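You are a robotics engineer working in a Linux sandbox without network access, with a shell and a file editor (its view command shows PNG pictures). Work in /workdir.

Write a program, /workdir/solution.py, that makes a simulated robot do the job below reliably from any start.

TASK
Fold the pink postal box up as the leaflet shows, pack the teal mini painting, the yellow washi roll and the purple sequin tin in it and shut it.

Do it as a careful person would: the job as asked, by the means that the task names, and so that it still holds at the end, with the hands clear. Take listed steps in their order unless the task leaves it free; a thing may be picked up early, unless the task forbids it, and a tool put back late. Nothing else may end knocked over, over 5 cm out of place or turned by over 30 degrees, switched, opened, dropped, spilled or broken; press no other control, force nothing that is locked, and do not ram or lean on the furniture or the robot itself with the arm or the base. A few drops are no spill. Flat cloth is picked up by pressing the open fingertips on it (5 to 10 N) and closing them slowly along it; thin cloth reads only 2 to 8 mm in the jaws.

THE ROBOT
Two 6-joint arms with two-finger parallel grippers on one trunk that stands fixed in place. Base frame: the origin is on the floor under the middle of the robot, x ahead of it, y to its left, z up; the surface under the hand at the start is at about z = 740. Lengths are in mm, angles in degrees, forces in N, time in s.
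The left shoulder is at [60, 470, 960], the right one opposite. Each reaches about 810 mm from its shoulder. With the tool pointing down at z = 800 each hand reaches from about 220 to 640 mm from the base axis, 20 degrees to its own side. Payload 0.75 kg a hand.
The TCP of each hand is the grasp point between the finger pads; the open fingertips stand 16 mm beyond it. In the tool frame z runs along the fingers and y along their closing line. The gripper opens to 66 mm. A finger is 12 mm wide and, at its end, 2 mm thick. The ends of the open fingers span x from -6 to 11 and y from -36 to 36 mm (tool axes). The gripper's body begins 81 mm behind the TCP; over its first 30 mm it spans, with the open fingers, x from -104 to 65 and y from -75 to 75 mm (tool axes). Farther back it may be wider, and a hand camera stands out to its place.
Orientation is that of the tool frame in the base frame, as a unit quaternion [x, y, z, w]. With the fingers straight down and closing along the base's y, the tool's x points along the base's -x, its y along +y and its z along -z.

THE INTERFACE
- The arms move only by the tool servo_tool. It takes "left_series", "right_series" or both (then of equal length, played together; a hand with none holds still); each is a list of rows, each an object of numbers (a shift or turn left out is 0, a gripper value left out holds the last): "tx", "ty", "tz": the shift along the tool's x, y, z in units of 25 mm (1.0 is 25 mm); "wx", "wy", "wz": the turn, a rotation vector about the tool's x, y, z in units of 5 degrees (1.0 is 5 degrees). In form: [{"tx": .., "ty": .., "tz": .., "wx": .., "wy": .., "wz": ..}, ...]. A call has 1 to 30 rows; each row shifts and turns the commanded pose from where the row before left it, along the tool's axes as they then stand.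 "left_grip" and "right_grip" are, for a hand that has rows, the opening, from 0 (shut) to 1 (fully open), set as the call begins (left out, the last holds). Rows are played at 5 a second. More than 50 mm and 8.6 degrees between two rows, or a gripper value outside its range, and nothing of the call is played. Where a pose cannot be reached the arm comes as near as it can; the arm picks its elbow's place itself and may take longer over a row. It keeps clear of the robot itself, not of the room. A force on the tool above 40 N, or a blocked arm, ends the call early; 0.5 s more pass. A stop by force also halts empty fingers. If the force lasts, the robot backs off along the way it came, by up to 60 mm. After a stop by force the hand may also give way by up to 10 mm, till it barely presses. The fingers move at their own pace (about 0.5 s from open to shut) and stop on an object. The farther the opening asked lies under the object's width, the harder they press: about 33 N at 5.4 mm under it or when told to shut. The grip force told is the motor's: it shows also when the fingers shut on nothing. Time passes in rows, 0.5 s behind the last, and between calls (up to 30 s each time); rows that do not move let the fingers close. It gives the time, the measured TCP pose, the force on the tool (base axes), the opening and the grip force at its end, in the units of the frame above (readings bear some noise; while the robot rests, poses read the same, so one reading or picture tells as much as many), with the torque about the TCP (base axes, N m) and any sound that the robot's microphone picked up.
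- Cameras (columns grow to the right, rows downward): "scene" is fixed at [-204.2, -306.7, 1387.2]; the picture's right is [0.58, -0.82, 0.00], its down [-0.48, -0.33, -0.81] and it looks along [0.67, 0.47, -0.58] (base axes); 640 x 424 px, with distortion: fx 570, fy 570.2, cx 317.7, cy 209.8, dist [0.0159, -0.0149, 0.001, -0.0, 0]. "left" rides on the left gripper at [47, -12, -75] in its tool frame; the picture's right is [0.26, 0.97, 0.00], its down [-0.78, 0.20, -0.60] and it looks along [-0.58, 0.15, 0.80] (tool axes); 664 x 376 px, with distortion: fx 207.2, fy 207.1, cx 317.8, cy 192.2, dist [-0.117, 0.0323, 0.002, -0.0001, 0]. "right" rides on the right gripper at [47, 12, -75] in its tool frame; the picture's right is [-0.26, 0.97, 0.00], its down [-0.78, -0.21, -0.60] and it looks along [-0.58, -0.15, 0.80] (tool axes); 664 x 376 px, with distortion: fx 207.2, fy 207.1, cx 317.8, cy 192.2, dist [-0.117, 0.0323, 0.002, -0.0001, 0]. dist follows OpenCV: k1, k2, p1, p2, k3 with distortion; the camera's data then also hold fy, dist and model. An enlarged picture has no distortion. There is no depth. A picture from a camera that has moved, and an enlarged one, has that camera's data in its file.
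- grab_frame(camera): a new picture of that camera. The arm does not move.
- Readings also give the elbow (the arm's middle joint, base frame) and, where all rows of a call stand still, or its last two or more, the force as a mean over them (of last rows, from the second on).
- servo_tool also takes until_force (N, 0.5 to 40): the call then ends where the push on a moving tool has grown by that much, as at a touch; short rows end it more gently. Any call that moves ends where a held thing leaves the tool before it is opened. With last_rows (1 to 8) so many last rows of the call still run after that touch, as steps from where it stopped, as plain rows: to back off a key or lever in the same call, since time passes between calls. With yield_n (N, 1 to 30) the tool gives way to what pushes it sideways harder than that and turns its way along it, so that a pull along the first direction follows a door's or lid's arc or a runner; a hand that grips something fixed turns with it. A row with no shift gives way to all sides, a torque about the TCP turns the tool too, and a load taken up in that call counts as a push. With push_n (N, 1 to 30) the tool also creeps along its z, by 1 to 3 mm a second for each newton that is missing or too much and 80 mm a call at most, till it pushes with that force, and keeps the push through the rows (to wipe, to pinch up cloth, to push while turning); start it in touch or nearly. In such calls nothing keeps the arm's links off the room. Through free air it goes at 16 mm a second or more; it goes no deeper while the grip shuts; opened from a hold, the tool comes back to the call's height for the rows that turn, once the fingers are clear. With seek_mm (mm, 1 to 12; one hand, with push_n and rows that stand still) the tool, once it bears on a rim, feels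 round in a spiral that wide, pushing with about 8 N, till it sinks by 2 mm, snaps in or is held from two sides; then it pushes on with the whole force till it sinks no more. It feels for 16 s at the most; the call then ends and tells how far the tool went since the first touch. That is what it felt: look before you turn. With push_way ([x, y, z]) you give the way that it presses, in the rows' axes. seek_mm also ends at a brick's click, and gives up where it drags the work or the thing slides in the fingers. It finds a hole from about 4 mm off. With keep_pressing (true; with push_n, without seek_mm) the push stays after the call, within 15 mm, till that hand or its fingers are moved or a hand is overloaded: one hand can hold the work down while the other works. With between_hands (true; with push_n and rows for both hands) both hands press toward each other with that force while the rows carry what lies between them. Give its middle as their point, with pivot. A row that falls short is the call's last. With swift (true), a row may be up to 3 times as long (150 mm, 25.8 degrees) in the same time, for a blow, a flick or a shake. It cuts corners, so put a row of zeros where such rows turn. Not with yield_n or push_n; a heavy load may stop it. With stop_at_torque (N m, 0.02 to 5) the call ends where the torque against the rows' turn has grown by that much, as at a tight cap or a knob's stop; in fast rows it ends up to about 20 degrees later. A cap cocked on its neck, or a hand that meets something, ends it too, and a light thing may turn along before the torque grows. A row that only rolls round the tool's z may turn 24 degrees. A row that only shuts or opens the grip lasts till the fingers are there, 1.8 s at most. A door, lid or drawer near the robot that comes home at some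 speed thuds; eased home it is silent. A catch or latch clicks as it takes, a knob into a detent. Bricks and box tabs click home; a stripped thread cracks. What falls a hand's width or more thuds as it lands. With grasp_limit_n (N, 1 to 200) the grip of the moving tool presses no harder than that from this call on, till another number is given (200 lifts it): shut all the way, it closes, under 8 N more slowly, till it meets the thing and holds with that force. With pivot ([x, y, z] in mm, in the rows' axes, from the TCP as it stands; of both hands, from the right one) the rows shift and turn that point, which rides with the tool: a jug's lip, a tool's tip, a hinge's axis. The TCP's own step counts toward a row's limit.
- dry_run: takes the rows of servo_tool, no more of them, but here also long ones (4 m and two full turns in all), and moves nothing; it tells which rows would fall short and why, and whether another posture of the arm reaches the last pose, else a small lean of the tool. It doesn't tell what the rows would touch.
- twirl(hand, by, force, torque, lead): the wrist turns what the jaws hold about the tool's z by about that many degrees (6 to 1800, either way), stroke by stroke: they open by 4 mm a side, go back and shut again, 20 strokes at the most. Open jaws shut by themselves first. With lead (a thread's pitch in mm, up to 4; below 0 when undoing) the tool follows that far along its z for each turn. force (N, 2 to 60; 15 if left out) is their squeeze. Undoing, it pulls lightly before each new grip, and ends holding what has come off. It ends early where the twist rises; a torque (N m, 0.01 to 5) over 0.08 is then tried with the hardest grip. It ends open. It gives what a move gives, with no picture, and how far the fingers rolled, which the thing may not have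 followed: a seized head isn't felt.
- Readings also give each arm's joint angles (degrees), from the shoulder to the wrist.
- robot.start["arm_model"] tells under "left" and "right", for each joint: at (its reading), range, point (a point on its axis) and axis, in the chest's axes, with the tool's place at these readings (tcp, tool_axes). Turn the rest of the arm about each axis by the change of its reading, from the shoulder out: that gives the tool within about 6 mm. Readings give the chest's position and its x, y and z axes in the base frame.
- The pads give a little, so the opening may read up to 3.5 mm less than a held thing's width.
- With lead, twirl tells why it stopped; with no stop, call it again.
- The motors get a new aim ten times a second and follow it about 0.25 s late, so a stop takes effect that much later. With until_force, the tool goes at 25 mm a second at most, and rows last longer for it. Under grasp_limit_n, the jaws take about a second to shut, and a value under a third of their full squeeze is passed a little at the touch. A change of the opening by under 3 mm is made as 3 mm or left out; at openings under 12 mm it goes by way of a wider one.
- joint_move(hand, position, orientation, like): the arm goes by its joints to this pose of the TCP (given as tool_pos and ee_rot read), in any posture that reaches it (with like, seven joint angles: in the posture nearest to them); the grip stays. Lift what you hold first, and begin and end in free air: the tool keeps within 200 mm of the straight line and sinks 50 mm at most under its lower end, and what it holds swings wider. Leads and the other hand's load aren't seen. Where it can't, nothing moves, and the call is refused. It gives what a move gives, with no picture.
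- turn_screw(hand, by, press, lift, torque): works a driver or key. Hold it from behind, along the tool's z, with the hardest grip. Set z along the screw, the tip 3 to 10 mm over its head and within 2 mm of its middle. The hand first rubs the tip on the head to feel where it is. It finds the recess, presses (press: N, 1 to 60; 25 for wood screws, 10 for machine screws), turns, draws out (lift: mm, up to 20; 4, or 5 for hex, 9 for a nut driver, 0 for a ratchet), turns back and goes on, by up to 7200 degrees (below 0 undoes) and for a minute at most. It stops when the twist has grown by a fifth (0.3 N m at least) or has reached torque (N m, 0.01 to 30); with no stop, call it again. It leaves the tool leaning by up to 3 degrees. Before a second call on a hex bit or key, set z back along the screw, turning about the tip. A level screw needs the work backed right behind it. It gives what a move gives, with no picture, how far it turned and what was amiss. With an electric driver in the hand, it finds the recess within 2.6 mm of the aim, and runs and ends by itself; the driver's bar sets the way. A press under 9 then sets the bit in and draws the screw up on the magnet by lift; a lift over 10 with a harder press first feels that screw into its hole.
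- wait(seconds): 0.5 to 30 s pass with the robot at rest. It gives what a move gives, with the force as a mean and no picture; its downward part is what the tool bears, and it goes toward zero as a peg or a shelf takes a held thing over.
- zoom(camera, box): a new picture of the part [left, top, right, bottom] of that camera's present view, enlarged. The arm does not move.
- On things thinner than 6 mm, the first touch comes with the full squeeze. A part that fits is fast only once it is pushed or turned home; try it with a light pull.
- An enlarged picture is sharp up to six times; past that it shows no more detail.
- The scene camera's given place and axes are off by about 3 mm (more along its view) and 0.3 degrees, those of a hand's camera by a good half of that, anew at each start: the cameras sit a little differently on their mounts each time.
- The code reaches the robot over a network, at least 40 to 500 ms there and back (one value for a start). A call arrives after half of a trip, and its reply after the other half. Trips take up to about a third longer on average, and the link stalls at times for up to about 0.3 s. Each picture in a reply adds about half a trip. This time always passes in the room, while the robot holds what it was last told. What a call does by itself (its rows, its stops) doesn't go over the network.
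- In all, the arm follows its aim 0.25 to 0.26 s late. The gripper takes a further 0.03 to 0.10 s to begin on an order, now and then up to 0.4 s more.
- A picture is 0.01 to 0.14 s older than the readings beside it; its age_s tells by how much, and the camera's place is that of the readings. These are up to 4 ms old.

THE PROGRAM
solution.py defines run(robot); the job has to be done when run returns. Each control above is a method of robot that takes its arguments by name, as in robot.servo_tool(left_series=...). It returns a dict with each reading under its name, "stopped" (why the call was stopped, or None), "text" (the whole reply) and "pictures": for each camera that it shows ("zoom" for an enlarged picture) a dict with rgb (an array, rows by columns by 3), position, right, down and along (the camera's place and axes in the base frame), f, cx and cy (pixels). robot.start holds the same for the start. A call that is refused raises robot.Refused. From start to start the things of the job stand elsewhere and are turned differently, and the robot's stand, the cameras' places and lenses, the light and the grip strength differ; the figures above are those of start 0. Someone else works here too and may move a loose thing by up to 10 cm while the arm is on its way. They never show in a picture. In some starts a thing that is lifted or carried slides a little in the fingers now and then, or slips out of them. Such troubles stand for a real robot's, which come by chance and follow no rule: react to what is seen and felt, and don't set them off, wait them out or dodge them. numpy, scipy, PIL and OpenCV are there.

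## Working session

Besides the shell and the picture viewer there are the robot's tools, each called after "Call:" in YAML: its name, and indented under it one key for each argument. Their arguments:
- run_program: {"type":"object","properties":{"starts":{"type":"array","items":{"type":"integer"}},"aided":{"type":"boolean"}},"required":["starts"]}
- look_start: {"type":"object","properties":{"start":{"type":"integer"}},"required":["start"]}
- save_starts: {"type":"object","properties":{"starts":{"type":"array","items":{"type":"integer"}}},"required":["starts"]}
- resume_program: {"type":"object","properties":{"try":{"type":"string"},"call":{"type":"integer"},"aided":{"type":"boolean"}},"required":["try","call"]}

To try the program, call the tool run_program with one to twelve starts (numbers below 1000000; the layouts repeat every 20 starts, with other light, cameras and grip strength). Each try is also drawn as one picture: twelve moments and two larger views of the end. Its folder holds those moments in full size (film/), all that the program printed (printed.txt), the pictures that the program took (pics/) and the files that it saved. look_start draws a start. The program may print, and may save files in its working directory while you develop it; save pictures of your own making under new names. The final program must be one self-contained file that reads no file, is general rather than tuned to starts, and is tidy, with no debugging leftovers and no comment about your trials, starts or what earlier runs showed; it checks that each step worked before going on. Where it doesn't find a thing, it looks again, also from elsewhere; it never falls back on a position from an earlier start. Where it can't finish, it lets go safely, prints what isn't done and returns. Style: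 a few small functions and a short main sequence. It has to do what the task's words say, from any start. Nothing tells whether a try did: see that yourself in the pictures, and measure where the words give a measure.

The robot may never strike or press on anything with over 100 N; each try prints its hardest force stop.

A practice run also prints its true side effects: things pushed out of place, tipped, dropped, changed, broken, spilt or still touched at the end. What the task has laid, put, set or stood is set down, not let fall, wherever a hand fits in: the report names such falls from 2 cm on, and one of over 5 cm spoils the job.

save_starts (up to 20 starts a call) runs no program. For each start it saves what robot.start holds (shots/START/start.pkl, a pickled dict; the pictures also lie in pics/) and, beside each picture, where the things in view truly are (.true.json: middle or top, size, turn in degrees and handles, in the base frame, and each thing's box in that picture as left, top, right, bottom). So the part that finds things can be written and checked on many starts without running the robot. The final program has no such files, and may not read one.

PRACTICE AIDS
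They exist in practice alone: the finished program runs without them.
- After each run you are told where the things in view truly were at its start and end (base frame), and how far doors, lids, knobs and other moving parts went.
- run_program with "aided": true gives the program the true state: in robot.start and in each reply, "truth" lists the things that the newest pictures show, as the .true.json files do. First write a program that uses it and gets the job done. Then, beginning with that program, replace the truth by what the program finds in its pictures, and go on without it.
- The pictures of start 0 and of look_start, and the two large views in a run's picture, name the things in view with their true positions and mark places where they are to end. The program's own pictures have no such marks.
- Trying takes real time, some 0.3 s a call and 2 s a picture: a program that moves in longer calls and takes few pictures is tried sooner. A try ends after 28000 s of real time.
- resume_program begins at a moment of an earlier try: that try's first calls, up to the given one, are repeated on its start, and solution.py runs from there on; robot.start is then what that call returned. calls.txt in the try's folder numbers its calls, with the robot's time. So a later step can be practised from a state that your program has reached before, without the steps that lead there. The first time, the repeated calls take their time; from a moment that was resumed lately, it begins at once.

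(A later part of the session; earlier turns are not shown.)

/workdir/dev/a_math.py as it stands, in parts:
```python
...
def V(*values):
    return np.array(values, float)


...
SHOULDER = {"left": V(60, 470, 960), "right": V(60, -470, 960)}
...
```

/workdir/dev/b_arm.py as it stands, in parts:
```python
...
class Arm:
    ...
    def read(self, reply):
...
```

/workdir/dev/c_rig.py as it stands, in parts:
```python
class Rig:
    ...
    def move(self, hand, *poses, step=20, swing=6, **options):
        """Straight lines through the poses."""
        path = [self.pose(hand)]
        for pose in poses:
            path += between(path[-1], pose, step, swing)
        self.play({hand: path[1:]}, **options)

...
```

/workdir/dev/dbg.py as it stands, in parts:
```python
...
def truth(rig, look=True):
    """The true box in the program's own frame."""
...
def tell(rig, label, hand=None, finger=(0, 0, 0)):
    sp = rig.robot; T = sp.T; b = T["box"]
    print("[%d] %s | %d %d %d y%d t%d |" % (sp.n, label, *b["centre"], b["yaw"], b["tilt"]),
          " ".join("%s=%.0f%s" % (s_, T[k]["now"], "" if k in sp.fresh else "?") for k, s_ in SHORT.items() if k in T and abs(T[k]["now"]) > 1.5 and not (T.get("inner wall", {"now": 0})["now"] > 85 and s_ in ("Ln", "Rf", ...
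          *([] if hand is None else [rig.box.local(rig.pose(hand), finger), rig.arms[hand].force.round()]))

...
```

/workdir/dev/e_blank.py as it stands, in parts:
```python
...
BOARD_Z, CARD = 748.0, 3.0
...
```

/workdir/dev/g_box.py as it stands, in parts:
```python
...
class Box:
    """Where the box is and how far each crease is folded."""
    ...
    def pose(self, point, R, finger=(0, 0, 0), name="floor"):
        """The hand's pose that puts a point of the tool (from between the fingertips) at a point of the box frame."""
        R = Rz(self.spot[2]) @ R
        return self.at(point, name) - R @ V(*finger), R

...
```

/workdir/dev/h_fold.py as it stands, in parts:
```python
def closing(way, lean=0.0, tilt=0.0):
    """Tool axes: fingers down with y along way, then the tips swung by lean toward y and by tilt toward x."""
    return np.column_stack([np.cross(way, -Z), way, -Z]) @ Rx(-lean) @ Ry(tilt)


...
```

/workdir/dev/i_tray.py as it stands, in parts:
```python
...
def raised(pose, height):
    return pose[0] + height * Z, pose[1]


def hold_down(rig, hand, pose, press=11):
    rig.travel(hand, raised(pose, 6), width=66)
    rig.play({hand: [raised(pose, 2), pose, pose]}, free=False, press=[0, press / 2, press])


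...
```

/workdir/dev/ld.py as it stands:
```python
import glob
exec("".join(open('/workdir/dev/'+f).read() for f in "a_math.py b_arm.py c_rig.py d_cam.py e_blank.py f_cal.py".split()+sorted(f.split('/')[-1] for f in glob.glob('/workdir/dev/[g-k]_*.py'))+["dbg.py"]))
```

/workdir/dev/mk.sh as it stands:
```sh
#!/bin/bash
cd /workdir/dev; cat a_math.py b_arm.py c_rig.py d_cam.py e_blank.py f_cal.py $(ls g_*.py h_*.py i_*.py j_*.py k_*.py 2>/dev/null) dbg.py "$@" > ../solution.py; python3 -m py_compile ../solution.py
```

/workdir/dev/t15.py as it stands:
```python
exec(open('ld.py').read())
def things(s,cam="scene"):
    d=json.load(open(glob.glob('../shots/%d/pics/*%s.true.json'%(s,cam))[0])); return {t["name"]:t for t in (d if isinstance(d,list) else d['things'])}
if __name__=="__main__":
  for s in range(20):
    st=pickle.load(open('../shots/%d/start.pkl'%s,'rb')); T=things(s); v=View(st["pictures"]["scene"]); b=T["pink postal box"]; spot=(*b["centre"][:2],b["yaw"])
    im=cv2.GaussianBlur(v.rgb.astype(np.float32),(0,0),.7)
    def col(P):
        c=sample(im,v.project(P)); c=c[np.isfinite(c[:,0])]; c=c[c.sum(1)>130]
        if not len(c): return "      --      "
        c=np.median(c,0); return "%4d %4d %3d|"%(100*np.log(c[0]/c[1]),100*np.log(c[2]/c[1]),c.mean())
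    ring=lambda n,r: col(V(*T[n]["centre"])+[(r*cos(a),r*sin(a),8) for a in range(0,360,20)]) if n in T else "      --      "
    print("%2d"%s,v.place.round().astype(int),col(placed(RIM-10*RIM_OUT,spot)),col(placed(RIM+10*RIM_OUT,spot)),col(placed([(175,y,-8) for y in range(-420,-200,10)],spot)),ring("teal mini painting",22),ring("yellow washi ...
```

```bash
cd /workdir/runs && for r in 045 046 047 048 049 050 051 052 053 054 055 056 057 058 059; do echo "### $r"; awk '/^FROM=/{f=1} f' ${r}_start8/solution.py; done
```

```text
### 045
FROM=("044_start8",91)
def trial(rig):
    p=Plant(rig,"left","far wing",220,X)
    rig.move("left",p.pose(20,30,20,30)); rig.grip("left",66,grasp_limit_n=200); rig.box=truth(rig)
    p=Plant(rig,"left","far wing",220,X)
    p.lift(); rig.box=truth(rig); tell(rig,"rest")
    p=Plant(rig,"left","far wing",220,X); p.pinch()
    if rig.robot.T["right lid wing"]["now"]<70: snap_hand(rig,"left"); snap(rig,"x"); return
    p.overfold(145); p.flatten(145)
    rig.box=truth(rig); snap(rig,"rest",r=230,at=(0,60,30))
### 046
FROM=("044_start8",84)
def trial(rig):
    p=Plant(rig,"left","far wing",220,X)
    p.lift(); rig.box=truth(rig); tell(rig,"rest")
    p=Plant(rig,"left","far wing",220,X); p.pinch()
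    if rig.robot.T["right lid wing"]["now"]<70: snap_hand(rig,"left"); snap(rig,"x"); return
    p.overfold(145); p.flatten(145)
    rig.box=truth(rig); snap(rig,"rest",r=230,at=(0,60,30))
### 047
FROM=("044_start8",84)
def trial(rig):
    p=Plant(rig,"left","far wing",220,X)
    p.lift(); rig.box=truth(rig); tell(rig,"rest")
    p=Plant(rig,"left","far wing",220,X); p.pinch()
    if rig.robot.T["right lid wing"]["now"]<70: snap_hand(rig,"left"); snap(rig,"x"); return
    p.overfold(145); p.flatten(145)
    rig.box=truth(rig); snap(rig,"rest",r=230,at=(0,60,30))
### 048
FROM=("047_start8",89)
def trial(rig):
    p=Plant(rig,"left","far wing",220,X); p.crease[2]-=.5
    i=p.tip()[0]
    for a in range(2,44,4):
        p.rock(i,64.8,a-4,a,2,grasp_limit_n=14); T=rig.robot.T; th=T["right lid wing"]["now"]; w=rig.arms["left"].width
        R=rig.pose("left")[1]
        print(a,"rock %.1f wing %.1f w %.1f F %.1f"%(np.degrees(np.arcsin(R[2,1])),th,w,rig.reply["left_grip_force"]),np.round(p.tip(),1),"depth %.1f"%(1.5+61.5*sin(th)-rig.box.local(rig.pose("left"),(0,w/2,0))[2]-.5),rig.arms["left"].force.round())
        if w<50: break
### 049
FROM=("044_start8",84)
def trial(rig):
    p=Plant(rig,"left","far wing",220,-X)
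    p.lift(); rig.box=truth(rig); tell(rig,"rest")
    p=Plant(rig,"left","far wing",220,-X); p.pinch()
    if rig.robot.T["right lid wing"]["now"]<70: snap_hand(rig,"left"); snap(rig,"x"); return
    p.overfold(145); p.flatten(145)
    rig.box=truth(rig); snap(rig,"rest",r=230,at=(0,60,30))
### 050
FROM=("044_start8",84)
def trial(rig):
    hold_front(rig); tell(rig,"hold","right")
    for side,end,a in (("near","front",145),("far","front",145),("far","back",165),("near","back",165)):
        fold_ear(rig,side,end,a); rig.box=truth(rig)
    snap(rig,"rest",r=230)
### 051
FROM=("050_start8",116)
def trial(rig):
    roll_front(rig,V(395,55,0))
### 052
FROM=("050_start8",116)
def trial(rig):
    roll_front(rig,V(395,55,0))
### 053
FROM=("050_start8",116)
def trial(rig):
    roll_front(rig,V(395,55,0))
### 054
FROM=("050_start8",87)
def trial(rig):
    box=rig.box
    for side,s,Ns in (("far side",1,(0,4,10,18)),("near side",-1,(0,4))):
        def P(a,r=58):
            return box.folded({side:a}).at((s*(71.5+r),-20,0),side), closing(X,-s*10)
        rig.travel("left",P(50),855,width=0)
        rig.play({"left":[P(a) for a in np.linspace(55,140,18)]},free=False); tell(rig,"140","left")
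        for N in Ns:
            rig.play({"left":[P(a) for a in (143,146,148,148)]},free=False,press=N); tell(rig,"N%d"%N,"left")
        if s<0: rig.robot.wait(seconds=20); tell(rig,"wait")
        rig.play({"left":[P(a) for a in np.linspace(145,70,14)]+[raised(P(65),40)]},free=False); tell(rig,"rest")
        rig.robot.wait(seconds=20); tell(rig,"wait")
### 055
FROM=("054_start8",102)
def trial(rig):
    rig.box=truth(rig)
    for side,end,a,t in (("near","front",150,1),("far","front",150,4),("far","back",160,15),("near","back",160,30)):
        fold_ear(rig,side,end,a,t); rig.box=truth(rig)
    tell(rig,"ears"); mark(rig,"ears")
    roll_front(rig,V(395,55,0))
### 056
FROM=("055_start8",135)
def trial(rig):
    roll_front(rig,V(395,55,0))
### 057
FROM=("055_start8",135)
def trial(rig):
    roll_front(rig,V(395,55,0))
### 058
FROM=("057_start8",156)
def trial(rig):
    R=rig.arms["right"]; box=rig.box=truth(rig)
    print(box.spot, box.local(rig.pose("right")))
    for reach in (54,60,64):
        rig.grip("right",30)
        rig.play({"right":[curl_pose(box,90,90,10,0,reach=reach)]*3},free=False); tell(rig,"deep","right")
        rig.grip("right",0,grasp_limit_n=200); print(R.width,rig.reply["right_grip_force"]); tell(rig,"shut","right")
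        if R.width<12: break
    snap_hand(rig,"left"); snap_hand(rig,"right")
    rig.grip("right",40); rig.robot.wait(seconds=2); tell(rig,"open"); snap(rig,"end",r=130)
### 059
FROM=("057_start8",156)
def trial(rig):
    R=rig.arms["right"]; box=rig.box=truth(rig)
    zoom_at(rig,"left",box.at((39,-55,3)),60,"0")
    for reach in (64,):
        rig.grip("right",30)
        rig.play({"right":[curl_pose(box,90,90,10,0,reach=reach)]*3},free=False); tell(rig,"deep","right")
        rig.play({"right":[curl_pose(box,90,90,10,0,reach=reach)]*3},free=False); tell(rig,"deep","right")
        rig.grip("right",0,grasp_limit_n=200); print(R.width,rig.reply["right_grip_force"]); tell(rig,"shut","right")
        print(rig.reply["text"][:1500].replace("\n"," | ")[-700:])
    zoom_at(rig,"left",box.at((39,-55,3)),60,"1")
    rig.grip("right",24); tell(rig,"open")
    box=rig.box=truth(rig)
    P=lambda z: box.pose((10,-61,z),closing(Y))
    rig.move("right",P(90)); rig.grip("right",0); rig.move("right",P(78))
    for N in (5,12,20):
        rig.play({"right":[P(73)]*2},free=False,press=N); tell(rig,"N%d"%N,"right")
    zoom_at(rig,"left",box.at((39,-55,3)),60,"2")
    rig.move("right",P(100)); tell(rig,"up")
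```

```bash
cd /workdir/runs && for r in 044 055 058 059; do echo "### $r"; cut -c1-170 ${r}_start8/printed.txt | tail -42; done; ls 068_start8 068_start8/film
```

```text
### 044
[54] out w65.9 in 26.1 z 31.6 outer z 71.0 [ 9. -3. -8.] | 383 255 749 y1 t0 | Rf=24
[55] rest | 383 255 749 y1 t0 | Rf=24
[56] over w65.9 in -1.2 z 2.6 outer z 2.2 [-6.  3.  4.] | 383 255 749 y1 t0 | Rf=24
[57] shut w53.2 in -9.6 z 3.0 outer z 3.0 [-4.  2.  8.] | 385 255 749 y1 t0 | Rf=23
[58] up w1.9 in -0.7 z 43.6 outer z 43.6 [12. -5. -4.] | 385 255 749 y1 t0 | Rf=89
[59] rock w1.9 in 33.4 z 29.0 outer z 30.4 [ 3. -2.  6.] | 385 254 750 y1 t0 | Rf=137 ebf=-2
[60] back w1.7 in -5.0 z 44.9 outer z 44.7 [-15.   7.   2.] | 384 258 750 y0 t0 | Rf=82
[64] rest | 382 257 750 y0 t0 | Rf=70
[66] outer w65.9 in -5.3 z 4.3 outer z -3.0 [ 4. -1. 23.] | 382 257 750 y0 t0 | Rf=70
[67] slid w65.9 in 6.7 z 4.6 outer z -2.9 [-11.   5.   6.] | 392 256 749 y-1 t0 | Rf=70
[68] press w65.2 in 5.6 z -1.0 outer z -3.2 [ 4. -5. 11.] | 392 256 749 y-1 t0 | Rf=70
[69] shut w64.0 in 4.4 z -1.1 outer z -3.4 [ 8. -4. 13.] | 391 257 749 y-1 t0 | Rf=70
[70] rock w64.0 in 2.6 z -2.9 outer z 8.5 [-12.   3.   8.] | 390 258 749 y-1 t0 | Ln=10 Rf=70
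[71] rock w64.0 in 4.1 z -2.0 outer z 30.0 [-13.   4.   5.] | 392 258 750 y-1 t0 | Ln=29 Rf=69
[72] rock w63.6 in 5.5 z 0.7 outer z 52.6 [-14.   5.   7.] | 394 257 750 y-1 t0 | Ln=53 Rf=69 ebn=-2
[73] hard w63.3 in 5.4 z 0.6 outer z 52.4 [-11.   3.   7.] | 394 257 750 y-1 t0 | Ln=54 Rf=69 ebn=-2
[74] open w65.7 in 6.5 z -0.0 outer z 42.1 [12. -4. -5.] | 395 259 750 y-1 t1 | Ln=27 Rf=69 B=-2
[75] out w65.9 in 26.8 z 32.4 outer z 72.9 [-5.  0. -7.] | 404 262 750 y0 t0 | Ln=24 Rf=69
[76] rest | 404 262 750 y0 t0 | Ln=24 Rf=69
[77] over w65.9 in -3.2 z 3.9 outer z 3.7 [ 5. -2.  6.] | 404 262 750 y0 t0 | Ln=24 Rf=69
[78] shut w53.0 in -9.5 z 3.1 outer z 3.7 [-12.   7.   9.] | 404 262 749 y0 t0 | Ln=25 Rf=69
[79] up w3.0 in 1.2 z 43.3 outer z 43.3 [-4.  1. -9.] | 407 263 756 y-2 t5 | Ln=79 Rf=68
[80] rock w3.2 in 34.9 z 27.3 outer z 29.7 [-16.   5.   4.] | 419 262 752 y-1 t2 | Ln=130 Rf=68
[81] back w2.5 in -4.5 z 43.5 outer z 43.2 [11. -7. -5.] | 404 266 757 y0 t5 | Ln=76 Rf=68
[84] rest | 404 265 750 y0 t0 | Ln=66 Rf=68
[86] outer w65.2 in -0.5 z 3.3 outer z -3.6 [3. 1. 8.] | 404 265 750 y0 t0 | Ln=66 Rf=68
[87] slid w65.9 in 10.1 z 3.9 outer z -3.5 [18.  0.  0.] | 403 265 749 y1 t0 | Ln=66 Rf=68
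[88] press w65.5 in 9.5 z -0.3 outer z -3.2 [ 9.  0. 18.] | 403 265 749 y1 t0 | Ln=66 Rf=68
[89] shut w64.8 in 9.6 z -0.3 outer z -3.2 [11.  2. 17.] | 403 265 749 y1 t0 | Ln=66 Rf=68
[90] rock w64.2 in 9.4 z 0.1 outer z 10.5 [14.  1.  7.] | 403 265 749 y1 t0 | Ln=66 Rf=68 wf=14
[91] rock w22.6 in -4.6 z 6.7 outer z 16.8 [ 5.  2. -2.] | 402 265 749 y1 t0 | Ln=66 Rf=68 wf=8
    try: trial(rig)
         ~~~~~^^^^^
  File "solution.py", line 806, in trial
    p.lift(); rig.box=truth(rig); tell(rig,"rest")
    ~~~~~~^^
  File "solution.py", line 655, in lift
    if self.rig.arms[self.hand].width < 55: raise Failed("lost")
                                            ^^^^^^^^^^^^^^^^^^^^
<run_path>.Failed: lost

END call 91 real 120 s
### 055
near front ear 1 42.95267272097441
[108] top | 404 265 749 y0 t0 | Ln=90 Rf=85 efn=149 eff=-10 ebn=-12 ebf=-10
far front ear 1 26.08778435735779
[116] top | 404 264 749 y0 t0 | Ln=88 Rf=91 efn=81 eff=151 ebn=-12 ebf=-10
far back ear -1 40.55911004277014
[124] top | 404 264 750 y0 t0 | Ln=88 Rf=90 efn=81 eff=84 ebn=-12 ebf=160
near back ear -1 43.806571578832774
[132] top | 405 264 750 y0 t0 | Ln=90 Rf=86 efn=81 eff=84 ebn=158 ebf=90
[135] ears | 405 264 749 y0 t0 | Ln=89 Rf=86 efn=81 eff=84 ebn=90 ebf=90
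MARK ears call 135
[141] pinch 1.7 | 406 264 750 y0 t0 | Ln=89 Rf=88 efn=81 eff=84 ebn=90 ebf=90 [72.7  4.9 45.6] [15. -2.  0.]
[143] under | 399 64 784 y-1 t15 | Ln=88 Rf=72 efn=81 eff=84 ebn=90 ebf=90 B=-2
[144] 45 | 396 59 751 y-1 t1 | Ln=85 Rf=88 efn=82 eff=85 ebn=90 ebf=90 F=45 T=10 I=9
MARK curl call 146
[147] 84 | 395 60 749 y-1 t0 | Ln=83 Rf=88 efn=89 eff=89 ebn=90 ebf=90 F=87 T=8 I=7
[148] 30 | 395 60 749 y-1 t0 | Ln=84 Rf=88 efn=93 eff=90 ebn=90 ebf=90 F=90 T=35 I=14
[149] 52 | 395 60 749 y-1 t0 | Ln=86 Rf=88 efn=98 eff=92 ebn=90 ebf=90 F=90 T=75 I=14
57.6 3.8 [-14.1 -23.2  17.2] [-3.7  5.9 14.4]
[150] 60 | 395 61 749 y-1 t0 | Ln=88 Rf=88 efn=94 eff=90 ebn=90 ebf=90 F=88 T=80 I=15
  File "solution.py", line 779, in curl_front
    rig.play({"right": [curl_pose(there, wall(c), c, span(c), 180 - wall(c) - c, reach=47) for c in np.linspace(first, last, 4)[1:]]}, free=False, width=span(last) * (las
    ~~~~~~~~^^^^^^^^^^^^^^^^^^^^^^^^^^^^^^^^^^^^^^^^^^^^^^^^^^^^^^^^^^^^^^^^^^^^^^^^^^^^^^^^^^^^^^^^^^^^^^^^^^^^^^^^^^^^^^^^^^^^^^^^^^^^^^^^^^^^^^^^^^^^^^^^^^^^^^^^^^^^^^
  File "solution.py", line 863, in play_saved
    STATES[self.robot.n] = state_of(self); return _play(self, *a, **k)
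                                                  ~~~~~^^^^^^^^^^^^^^^
  File "solution.py", line 283, in play
    raise Failed(self.reply["stopped"])
<run_path>.Failed: stopped in row 3 (right hand): the force on the tool passed its limit at 40 N (the readings are from after the stop); the commanded pose is now the mea

END call 151 real 300 s
### 058
[398.6  59.5  -1.6] [ 10.3 -58.1  40.1]
[159] deep | 398 61 749 y-1 t0 | Ln=90 Rf=89 efn=90 eff=90 ebn=90 ebf=90 F=89 T=89 I=63 [ 10.6 -54.1  34.3] [-10. -16.   4.]
19.8 33.2
[160] shut | 399 62 749 y-1 t0 | Ln=90 Rf=89 efn=90 eff=90 ebn=90 ebf=90 F=90 T=90 I=74 [ 12.  -56.7  33.4] [-5. -6.  8.]
[162] deep | 399 62 749 y-1 t0 | Ln=90 Rf=89 efn=90 eff=90 ebn=90 ebf=90 F=89 T=90 I=72 [ 11.3 -57.   26.8] [2. 4. 6.]
18.8 33.5
[163] shut | 399 62 749 y-1 t0 | Ln=90 Rf=89 efn=90 eff=90 ebn=90 ebf=90 F=90 T=80 I=88 [ 11.3 -57.5  26.1] [-1. -0. 10.]
[165] deep | 399 60 750 y-1 t0 | Ln=90 Rf=89 efn=90 eff=90 ebn=90 ebf=90 F=89 T=82 I=76 [ 12.4 -54.4  22.8] [ -7. -10.   5.]
8.6 13.7
[166] shut | 403 67 749 y-2 t0 | Ln=89 Rf=89 efn=90 eff=90 ebn=90 ebf=90 F=90 T=70 I=110 [ 15.1 -57.9  22.4] [ -9. -16.   7.]
[170] open | 400 62 750 y-1 t0 | Ln=89 Rf=89 efn=90 eff=90? ebn=90 ebf=90 F=90 T=69 I=109
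[171] end | 400 62 750 y-1 t0 | Ln=89 Rf=89 efn=90 eff=90 ebn=90 ebf=90 F=90 T=69 I=109
END call 171 real 79 s
### 059
[161] deep | 398 61 749 y-1 t0 | Ln=90 Rf=89 efn=90? eff=90? ebn=90 ebf=90 F=89 T=91 I=67 [ 11.1 -53.9  24.1] [-10. -15.   6.]
[162] deep | 398 61 749 y-1 t0 | Ln=90 Rf=89 efn=90? eff=90? ebn=90 ebf=90 F=89 T=90 I=73 [ 10.8 -57.4  21.4] [2. 3. 4.]
8.2 33.3
[163] shut | 399 63 749 y-1 t0 | Ln=90 Rf=88 efn=90? eff=90? ebn=90 ebf=90 F=90 T=74 I=106 [ 12.7 -61.5  20.3] [1. 4. 8.]
rist_torque: [0.29, 0.19, -0.2] | left_width: 1.7 | left_grip_force: 32.9 | left_joint angles: [30.8, 41.5, 0.0, 81.3, 41.9, 48.5, 97.5] | left_elbow: [268.9, 346.1, 1145
[166] open | 399 61 750 y-1 t0 | Ln=90 Rf=88 efn=90? eff=90? ebn=90 ebf=90 F=90 T=76 I=104
   [171] heard: click, click
[171] N5 | 399 61 750 y-1 t0 | Ln=89 Rf=89 efn=90? eff=90? ebn=90 ebf=90 F=90 T=80 I=99 [  9.9 -61.4  73. ] [ 0.  0. 10.]
[172] N12 | 399 61 750 y-1 t0 | Ln=89 Rf=89 efn=90? eff=90? ebn=90 ebf=90 F=90 T=84 I=96 [ 10.2 -61.4  71.8] [10. 15. 22.]
[173] N20 | 399 61 750 y-1 t0 | Ln=89 Rf=89 efn=90? eff=90? ebn=90 ebf=90 F=90 T=87 I=93 [ 10.1 -61.7  71.6] [ -8. -13.  22.]
[176] up | 398 61 750 y-1 t0 | Ln=89 Rf=89 efn=90? eff=90? ebn=90 ebf=90 F=90 T=88 I=92
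END call 176 real 29 s
068_start8:
calls.txt
film
film.png
pics
printed.txt
sheet.png
solution.py
states.pkl

068_start8/film:
00_558s.png
01_558s.png
02_558s.png
03_558s.png
04_561s.png
05_561s.png
06_591s.png
07_591s.png
08_642s.png
09_642s.png
10_642s.png
11_642s.png
```

```bash
cd /workdir/runs && for r in 056 057 062 068; do echo "### $r"; cut -c1-170 ${r}_start8/printed.txt | tail -32; done; cat 068_start8/calls.txt | tail -5; ls ../shots/20 ../shots/20/pics
```

```text
### 056
[141] pinch 1.7 | 406 264 750 y-1 t0 | Ln=89 Rf=88 efn=81 eff=84 ebn=90 ebf=90 [73.2 29.6 49.6] [13.  0. -0.]
[143] under | 400 62 784 y-1 t16 | Ln=88 Rf=70 efn=81 eff=84 ebn=90 ebf=90
[144] 45 | 394 58 750 y-1 t0 | Ln=85 Rf=88 efn=82 eff=85 ebn=90 ebf=90 F=46 T=10 I=9
MARK curl call 146
[147] 84 | 394 58 749 y-1 t0 | Ln=83 Rf=88 efn=89 eff=89 ebn=90 ebf=90 F=87 T=8 I=7
[148] 30 | 394 58 749 y-1 t0 | Ln=83 Rf=88 efn=93 eff=90 ebn=90 ebf=90 F=90 T=36 I=14
[149] 52 | 394 58 749 y-1 t0 | Ln=86 Rf=88 efn=98 eff=92 ebn=90 ebf=90 F=90 T=72 I=16
56.0 2.0 [ -9.3 -15.4   7.2] [ 0.3  2.2 13.7]
[150] 60 | 394 58 749 y-1 t0 | Ln=86 Rf=88 efn=96 eff=92 ebn=90 ebf=90 F=90 T=65 I=45
  File "solution.py", line 779, in curl_front
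    rig.play({"right": [curl_pose(there, wall(c), c, span(c), 180 - wall(c) - c, reach=47) for c in np.linspace(first, last, 4)[1:]]}, free=False, width=span(last) * (las
    ~~~~~~~~^^^^^^^^^^^^^^^^^^^^^^^^^^^^^^^^^^^^^^^^^^^^^^^^^^^^^^^^^^^^^^^^^^^^^^^^^^^^^^^^^^^^^^^^^^^^^^^^^^^^^^^^^^^^^^^^^^^^^^^^^^^^^^^^^^^^^^^^^^^^^^^^^^^^^^^^^^^^^^
  File "solution.py", line 863, in play_saved
    STATES[self.robot.n] = state_of(self); return _play(self, *a, **k)
                                                  ~~~~~^^^^^^^^^^^^^^^
  File "solution.py", line 283, in play
    raise Failed(self.reply["stopped"])
<run_path>.Failed: stopped in row 3 (right hand): the held thing left the tool; the commanded pose is now the measured one

END call 151 real 209 s
### 057
[141] pinch 1.7 | 406 264 749 y-1 t0 | Ln=89 Rf=88 efn=81 eff=84 ebn=90 ebf=90 [73.  30.2 49.7] [14.  1. -0.]
[143] under | 399 63 784 y-1 t16 | Ln=88 Rf=71 efn=81 eff=84 ebn=90 ebf=90
[144] 45 | 395 58 750 y-1 t1 | Ln=85 Rf=88 efn=82 eff=85 ebn=90 ebf=90 F=46 T=10 I=9
MARK curl call 146
[147] 84 | 395 58 749 y-1 t0 | Ln=83 Rf=88 efn=89 eff=89 ebn=90 ebf=90 F=87 T=8 I=7
[148] 30 | 395 58 749 y-1 t0 | Ln=83 Rf=88 efn=93 eff=90 ebn=90 ebf=90 F=90 T=36 I=14
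[149] 52 | 395 58 749 y-1 t0 | Ln=86 Rf=88 efn=98 eff=91 ebn=90 ebf=90 F=90 T=75 I=15
56.4 2.0 [ -7.4 -13.8   8.3] [ 1.   2.4 14.8]
[150] 60 | 395 58 749 y-1 t0 | Ln=87 Rf=88 efn=96 eff=91 ebn=90 ebf=90 F=90 T=68 I=40
44.5 2.6 [-0.8 -6.4  2.3] [-3.   2.8  1.4]
[152] 68 | 395 60 749 y-2 t0 | Ln=88 Rf=88 efn=92 eff=90 ebn=90 ebf=90 F=89 T=75 I=53
31.2 1.0 [3.9 7.6 5.2] [-1.2  1.4  2.7]
[154] 76 | 396 62 750 y-2 t0 | Ln=89 Rf=89 efn=90 eff=90 ebn=90 ebf=90 F=90 T=89 I=57
22.0 3.2 [ -9.5 -17.8   3. ] [-0.2 -0.3  2.5]
[155] 83 | 397 63 750 y-2 t1 | Ln=90 Rf=90 efn=90 eff=91 ebn=90 ebf=90 F=90 T=93 I=67
18.2 31.4 [ -6.7 -15.6   1.6] [-0.4  0.9  1.2]
[156] 90 | 398 62 750 y-2 t0 | Ln=90 Rf=90 efn=90 eff=90 ebn=90 ebf=90 F=89 T=94 I=70
END call 158 real 45 s
### 062
[183] grip 8.4 | 399 65 750 y-1 t0 | 
[187] pinch 1.7 | 396 56 787 y-1 t30 | B=-2 Lid=-3
[188] back | 393 67 755 y2 t5 | B=87 wn=-4
[190] 140 [-17.3   3.7   1. ] | 404 62 751 y-3 t1 | B=87? Lid=-11 wn=137 flap=-24
[191] 150 [-17.2   3.7   1.3] | 404 62 751 y-3 t1 | B=87? Lid=-11 wn=147 flap=-37
[192] 160 [-18.    5.    4.5] | 404 62 751 y-3 t1 | B=87? Lid=-12 wn=151 flap=-37
[193] over | 404 62 751 y-3 t1 | B=87? Lid=-12 wn=151 flap=-37
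[198] rest | 400 62 751 y-1 t1 | B=29 wn=89 flap=-18
[203] pinch 1.9 | 400 62 751 y-1 t1 | B=32 Lid=-4 wn=89? wf=4 flap=-18
[205] 140 [11.6 -3.3 -5.6] | 399 63 749 y-2 t0 | B=34? Lid=5 wn=89 wf=137 flap=-18
[206] 150 [ 4.3 -2.1  4.8] | 400 63 749 y-2 t0 | B=34? wn=89 wf=147 flap=-27
[207] 160 [ 4.  -0.7  5.5] | 400 63 749 y-2 t0 | B=34? wn=89 wf=156 flap=-38
[208] over | 400 63 749 y-2 t0 | B=34? wn=89 wf=156 flap=-38
[213] rest | 398 63 749 y-1 t0 | B=34? wn=89 wf=93 flap=-20
MARK wings call 214
[217] pinch 1.9 | 398 63 750 y-1 t0 | B=30? wn=89 wf=93 flap=-21
[218] 60 | 397 64 750 y0 t0 | B=30? Lid=2 wn=89 wf=93 flap=58
[220] 137 | 398 63 749 y-1 t0 | B=8 Lid=2 wn=89 wf=93 flap=135
[224] rest | 398 63 749 y-1 t0 | B=8? wn=89 wf=93 flap=70
END call 225 real 151 s
### 068
[235] stop | 398 63 749 y-1 t0 | B=22? wn=89? wf=93 flap=70 [ -0.3 -62.6  71.4] [ 6.  3. 14.]
[238] (40, 0, 85, 60, 0, 12)[-2.8  1.4 -4.2] | 398 63 749 y-1 t0 | B=38? wn=89 wf=93 flap=70
[239] 40 | 398 63 749 y-1 t0 | B=38? wn=89 wf=93 flap=70
[240] (90, 0, 100, 60, 0, 0)[ 1.3  0.8 -0.5] | 398 63 749 y-1 t0 | B=86? Lid=6 wn=89 wf=93 flap=70
[241] (90, 2, 98, 60, 66)[ 1.2  2.  -4.5] | 398 63 749 y-1 t0 | B=87? Lid=6 wn=89 wf=93 flap=70
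[242] up | 398 63 749 y-1 t0 | B=87? Lid=6 wn=89 wf=93 flap=70
[243] (90, 48, 93, 8, 66)[ 1.4  1.3 -0.8] | 398 63 749 y-1 t0 | B=90? Lid=48 wn=89 wf=93 flap=70
[244] 48 | 398 63 749 y-1 t0 | B=90? Lid=48 wn=89 wf=93 flap=70
[246] (89, 51, 85, 0, 60)[ 0.8  0.1 -1. ] | 398 64 749 y-1 t0 | B=90 Lid=50 wn=89 wf=93 flap=81
[247] (88, 54, 66, 0, 52)[-1.  -0.5 -4.5] | 398 64 749 y-1 t0 | B=85 Lid=63 wn=89 wf=93 flap=116
[249] (89, 71, 70, 0, 52)[-0.1  0.  -0.4] | 398 64 749 y-1 t0 | B=90 Lid=70 wn=89 wf=93 flap=109
[250] 71 | 398 64 749 y-1 t0 | B=90? Lid=70 wn=89 wf=93 flap=108
[253] (90, 72, 70, 30, 66)[-1.1  2.2 -8.6] | 398 64 749 y-1 t0 | B=90? Lid=79 wn=89 wf=93 flap=99
[254] (90, 92, 85, 30, 66)[2.2 0.7 1. ] | 399 62 749 y-1 t0 | B=90? Lid=92 wn=89 wf=93 flap=88
[255] 92 | 399 62 749 y-1 t0 | B=90? Lid=92 wn=89 wf=93 flap=88
[256] off | 399 62 749 y-1 t0 | B=88? Lid=92 wn=89 wf=93 flap=88
[258] end | 399 62 749 y-1 t0 | B=88? Lid=92 wn=89 wf=93 flap=88
END call 259 real 74 s
255 608.9 s zoom
256 610.9 s servo_tool
257 641.6 s wait
258 641.7 s zoom
259 641.9 s grab_frame
../shots/20:
pics
start.pkl

../shots/20/pics:
000_left.json
000_left.png
000_left.true.json
000_right.json
000_right.png
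000_right.true.json
000_scene.json
000_scene.png
000_scene.true.json
```

View /workdir/runs/068_start8/sheet.png

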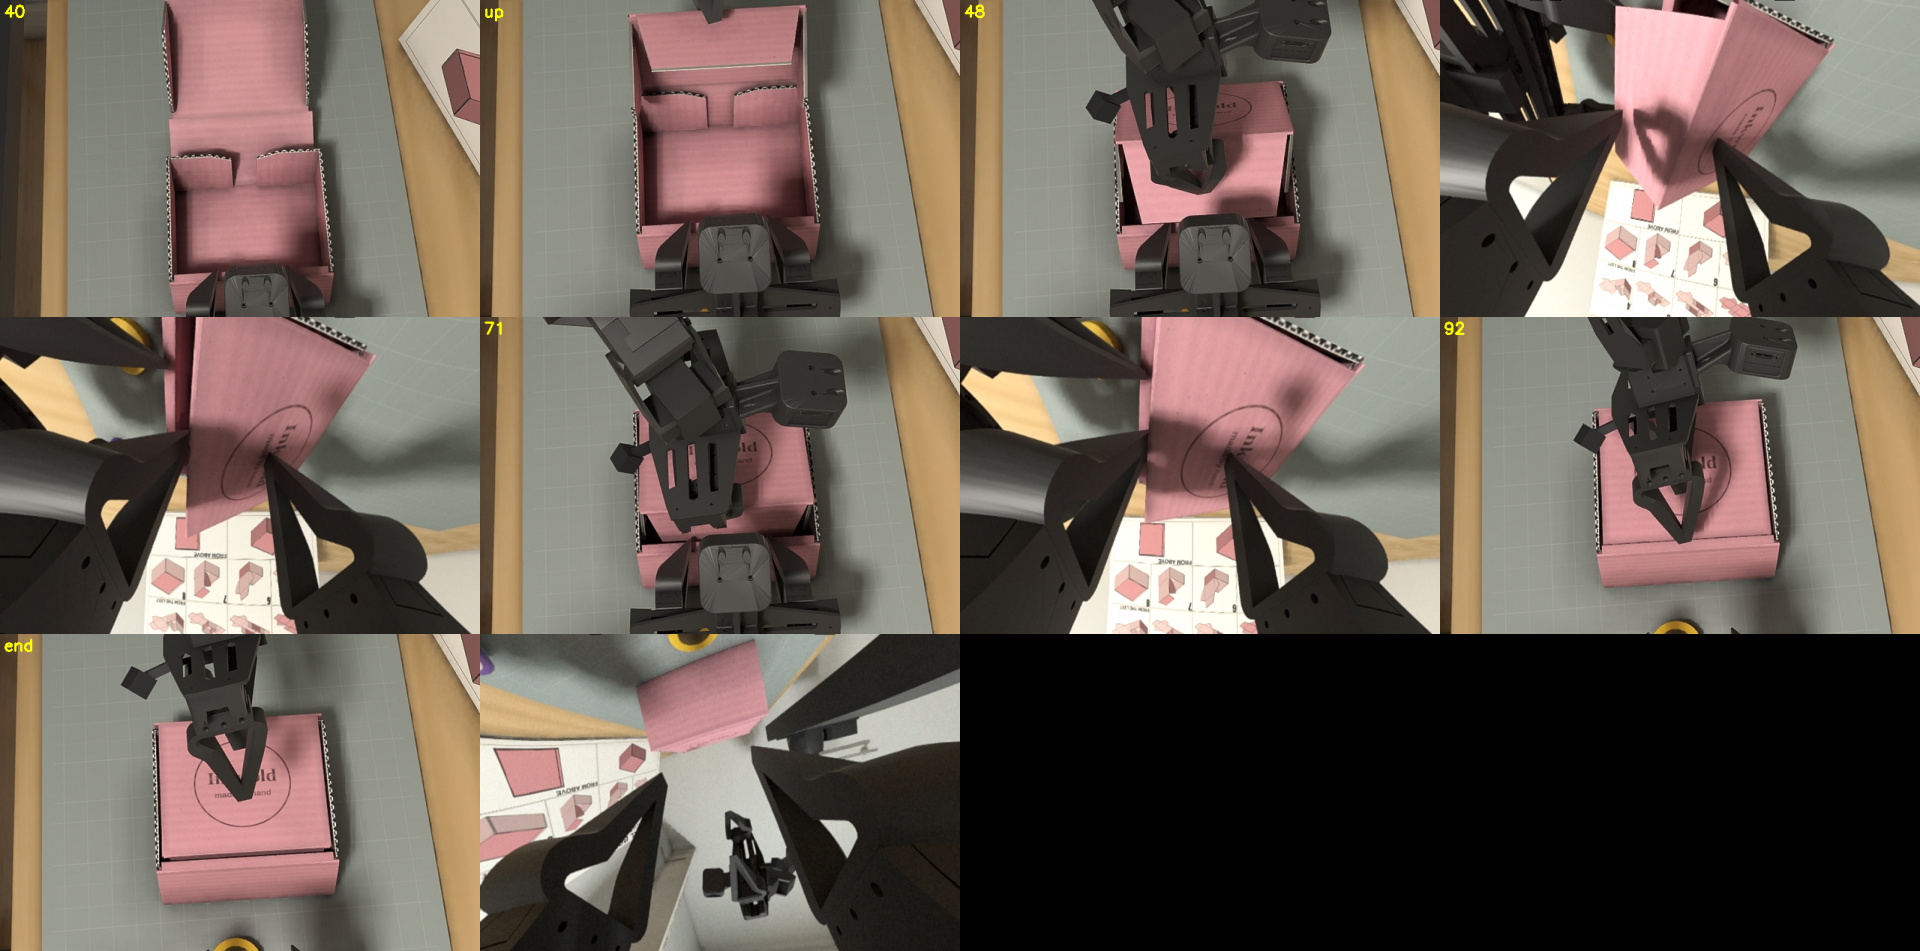

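View /workdir/start0/pics/000_scene.png

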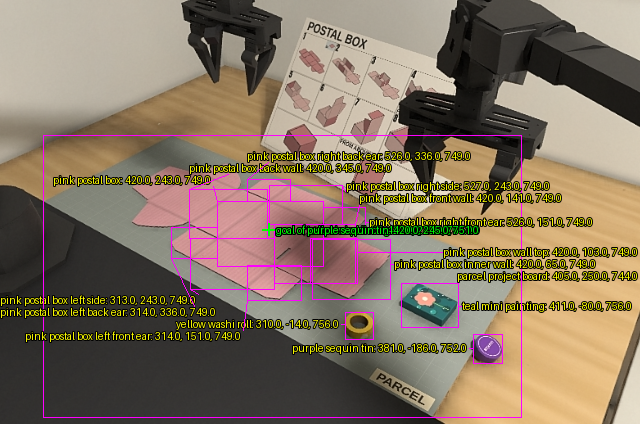

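```bash
cd /workdir/dev && grep -il "drag" *.py; cat > e32.py <<'EOF'
FROM=("025_start8",43)
def trial(rig):
    P=lambda b: b.pose((0,30,CARD),closing(X))
    box=rig.box=truth(rig)
    hold_down(rig,"left",P(box),6); tell(rig,"down","left")
    for d,N in (((30,0,0),6),((0,60,0),6),((-30,0,4),10),((0,-60,-4),3)):
        there=Box(rig.box.spot+V(*d))
        rig.move("left",P(there),step=8,free=False,press=N); rig.box=there; tell(rig,"%s want %s"%(N,there.spot),"left")
    rig.move("left",raised(P(there),40)); tell(rig,"up")
EOF
./mk.sh e32.py
cat > t17.py <<'EOF'
exec(open('t15.py').read().split("if __name__")[0])
for s in range(20):
    T=things(s); b=T["pink postal box"]["centre"]; line="%2d box %3d %3d "%(s,b[0],b[1])
    for n in ("teal mini painting","yellow washi roll","purple sequin tin"):
        t=T.get(n) or things(s,"right").get(n) or things(s+20).get(n)
        if t is None: line+="| -- "; continue
        c=V(*t["centre"]); line+="| %3d %4d z%d L%3d R%3d y%4d "%(*c,np.hypot(*(c-SHOULDER["left"])[:2]),np.hypot(*(c-SHOULDER["right"])[:2]),t["yaw"])
    print(line)
print(things(0)["teal mini painting"], things(20)["teal mini painting"])
EOF
python3 t17.py
```

```text
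e13.py
 0 box 420 243 | 411  -80 z756 L652 R524 y  -3 | 310  -14 z756 L544 R520 y -49 | 381 -186 z752 L730 R428 y  -7 
 1 box 405 175 | 544 -137 z756 L776 R587 y -18 | 309 -152 z756 L669 R403 y  83 | 502   -5 z756 L648 R641 y-164 
 2 box 464 196 | 567 -118 z756 L776 R617 y-128 | 578   19 z756 L686 R712 y -15 | 459  -77 z756 L677 R560 y-126 
 3 box 406 126 | 530 -172 z756 L795 R556 y 134 | 316 -191 z756 L708 R378 y 122 | 452 -272 z756 L839 R439 y-128 
 4 box 457 131 | 581 -217 z756 L862 R579 y -52 | 563  -99 z756 L759 R625 y -47 | 399 -202 z756 L752 R432 y 160 
 5 box 455 266 | 389 -133 z756 L686 R470 y-173 | 382   11 z756 L560 R578 y  11 | 355  -57 z756 L603 R507 y  83 
 6 box 456  88 | 528 -248 z756 L857 R517 y -18 | 607 -195 z756 L861 R612 y  98 | 344 -131 z756 L664 R442 y-107 
 7 box 407 137 | 304 -144 z756 L660 R407 y  95 | 456 -269 z756 L838 R444 y -95 | 442 -175 z756 L749 R482 y  77 
 8 box 405 254 | 356 -155 z756 L691 R432 y -39 | 383  -64 z756 L624 R518 y -38 | 522 -116 z756 L746 R582 y-164 
 9 box 360 220 | 316 -201 z754 L718 R371 y-110 | 352 -104 z756 L644 R468 y  89 | 485 -137 z756 L740 R539 y-167 
10 box 358 238 | 402  -25 z756 L601 R561 y -95 | 353 -100 z756 L640 R471 y 103 | 428 -187 z752 L753 R464 y  37 
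11 box 357 182 | 474  -97 z756 L702 R557 y-101 | 274 -185 z756 L689 R356 y 154 | 427 -181 z756 L747 R467 y  17 
12 box 413  68 | 472 -270 z756 L846 R457 y -38 | 556 -235 z756 L861 R548 y -40 | 323 -183 z756 L703 R389 y -18 
13 box 404 235 | 315  -33 z756 L563 R505 y -24 | 510   60 z756 L608 R695 y   2 | 458 -110 z756 L703 R536 y  47 
14 box 399 179 | 409 -229 z756 L781 R424 y 132 | 499 -200 z756 L801 R515 y  83 | 562 -122 z753 L776 R610 y -13 
15 box 420  93 | 433 -330 z754 L882 R398 y  26 | 451 -193 z756 L769 R479 y -12 | 344 -188 z756 L716 R400 y -44 
16 box 406 261 | 527  -29 z756 L683 R642 y -43 | 310   74 z756 L468 R598 y-155 | 384 -133 z756 L684 R467 y 171 
17 box 350 184 | 435 -219 z756 L784 R451 y-100 | 511 -120 z753 L742 R570 y -16 | 309 -106 z756 L627 R441 y -25 
18 box 453 237 | 413 -121 z756 L688 R496 y 126 | 563 -103 z756 L762 R622 y 164 | 362  -36 z756 L589 R528 y -64 
19 box 370 293 | 474  -48 z756 L663 R591 y-106 | 512   37 z756 L625 R679 y 109 | 481  103 z756 L558 R711 y-151 
{'name': 'teal mini painting', 'centre': [411.0, -80.0, 756.0], 'size': [50.0, 70.0, 16.0], 'yaw': -3.0, 'tilt': 0, 'foot_top_z': [748.0, 763.0], 'box': [401, 283, 458, 327]} {'name': 'teal mini painting', 'centre': [411.0, -80.0, 756.0], 'size': [50.0, 70.0, 16.0], 'yaw': -2.0, 'tilt': 0, 'foot_top_z': [748.0, 763.0]}
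```

Call:
resume_program:
  try: "025_start8"
  call: 43
  aided: true

```text
start 8: the program ran to its end; ended at 95 s after 8 calls; force stops 0; side effects: none; picture: runs/070_start8/film.png
truly, at the start (base frame, mm): pink postal box middle [405.0, 254.0, 749.0], turned 0.0 degrees; teal mini painting middle [356.0, -155.0, 756.0], turned -39.0 degrees; pink postal box inside top [405.0, 256.0, 751.0], turned 0.0 degrees; yellow washi roll middle [383.0, -64.0, 756.0], turned -38.0 degrees; purple sequin tin middle [522.0, -116.0, 756.0], turned -164.0 degrees; pink postal box left side middle [299.0, 254.0, 749.0], turned to -0.0 degrees (shut 90.0, open 0.0); parcel project board middle [390.0, 261.0, 744.0], turned -90.0 degrees; pink postal box left front ear middle [300.0, 161.0, 749.0], turned to -0.0 degrees (shut 90.0, open 0.0); pink postal box front wall middle [406.0, 153.0, 749.0], turned to -0.0 degrees (shut 90.0, open 0.0); pink postal box wall top middle [406.0, 114.0, 749.0], turned to 0.0 degrees (shut 90.0, open 0.0); pink postal box inner wall middle [407.0, 76.0, 749.0], turned to 0.0 degrees (shut 90.0, open 0.0); pink postal box left back ear middle [298.0, 346.0, 749.0], turned to 0.0 degrees (shut 90.0, open 0.0); pink postal box back wall middle [405.0, 356.0, 749.0], turned to -0.0 degrees (shut 90.0, open 0.0); pink postal box right side middle [512.0, 255.0, 749.0], turned to -0.0 degrees (shut 90.0, open 0.0); pink postal box right front ear middle [513.0, 163.0, 749.0], turned to -0.0 degrees (shut 90.0, open 0.0); pink postal box right back ear middle [511.0, 348.0, 749.0], turned to 0.0 degrees (shut 90.0, open 0.0)
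truly, at the end (base frame, mm): pink postal box middle [410.0, 259.0, 749.0], turned 1.0 degrees; teal mini painting middle [356.0, -155.0, 756.0], turned -39.0 degrees; pink postal box inside top [410.0, 261.0, 751.0], turned 1.0 degrees; yellow washi roll middle [383.0, -64.0, 756.0], turned -38.0 degrees; purple sequin tin middle [522.0, -116.0, 756.0], turned -164.0 degrees; parcel project board middle [390.0, 261.0, 744.0], turned -90.0 degrees; pink postal box back wall middle [408.0, 361.0, 749.0], turned to 0.0 degrees (shut 90.0, open 0.0); pink postal box left side middle [304.0, 257.0, 750.0], turned to 0.0 degrees (shut 90.0, open 0.0); pink postal box right side middle [517.0, 261.0, 750.0], turned to 0.0 degrees (shut 90.0, open 0.0); pink postal box left back ear middle [302.0, 350.0, 750.0], turned to 0.0 degrees (shut 90.0, open 0.0); pink postal box front wall middle [413.0, 157.0, 749.0], turned to -0.0 degrees (shut 90.0, open 0.0); pink postal box right back ear middle [515.0, 354.0, 750.0], turned to 0.1 degrees (shut 90.0, open 0.0); pink postal box left front ear middle [306.0, 164.0, 750.0], turned to 0.0 degrees (shut 90.0, open 0.0); pink postal box right front ear middle [519.0, 168.0, 750.0], turned to 0.0 degrees (shut 90.0, open 0.0); pink postal box wall top middle [413.0, 119.0, 749.0], turned to 0.0 degrees (shut 90.0, open 0.0); pink postal box lid middle [406.0, 457.0, 749.0], turned to -0.0 degrees (shut 90.0, open 0.0)
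truly, parts that move: pink postal box left side turns from 90 (shut) to 0 (open) degrees: -0 at the start, -0 to -0 on the way, 0 at the end; pink postal box left front ear turns from 90 (shut) to 0 (open) degrees: -0 at the start, -0 to -0 on the way, 0 at the end; pink postal box front wall turns from 90 (shut) to 0 (open) degrees: -0 at the start, -0 to -0 on the way, -0 at the end; pink postal box wall top turns from 90 (shut) to 0 (open) degrees: 0 at the start, 0 to 0 on the way, 0 at the end; pink postal box inner wall turns from 90 (shut) to 0 (open) degrees: 0 at the start, 0 to 0 on the way, 0 at the end; pink postal box left back ear turns from 90 (shut) to 0 (open) degrees: 0 at the start, 0 to 0 on the way, 0 at the end; pink postal box back wall turns from 90 (shut) to 0 (open) degrees: -0 at the start, -0 to -0 on the way, 0 at the end; pink postal box right side turns from 90 (shut) to 0 (open) degrees: -0 at the start, -0 to -0 on the way, 0 at the end
[46] down | 405 254 749 y0 t0 |  [-1.5 29.7  2.2] [ 5. -5. 15.]
[47] 6 want [436.  251.7   0.5] | 412 254 749 y0 t0 |  [-6.1 28.2  2.4] [-20.   5.  13.]
[48] 6 want [436.  311.7   0.5] | 414 267 749 y1 t0 |  [-2.5 25.3  2.2] [ 12. -10.   4.]
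[49] 10 want [406.  311.7   4.5] | 411 268 749 y1 t0 |  [ 3.3 31.7  2.7] [18. -3.  5.]
[50] 3 want [406.  251.7   0.5] | 411 259 749 y1 t0 |  [ 0.1 35.6  2.6] [-12.  10.   8.]
[51] up | 410 259 749 y1 t0 | 
END call 51 real 52 s
```

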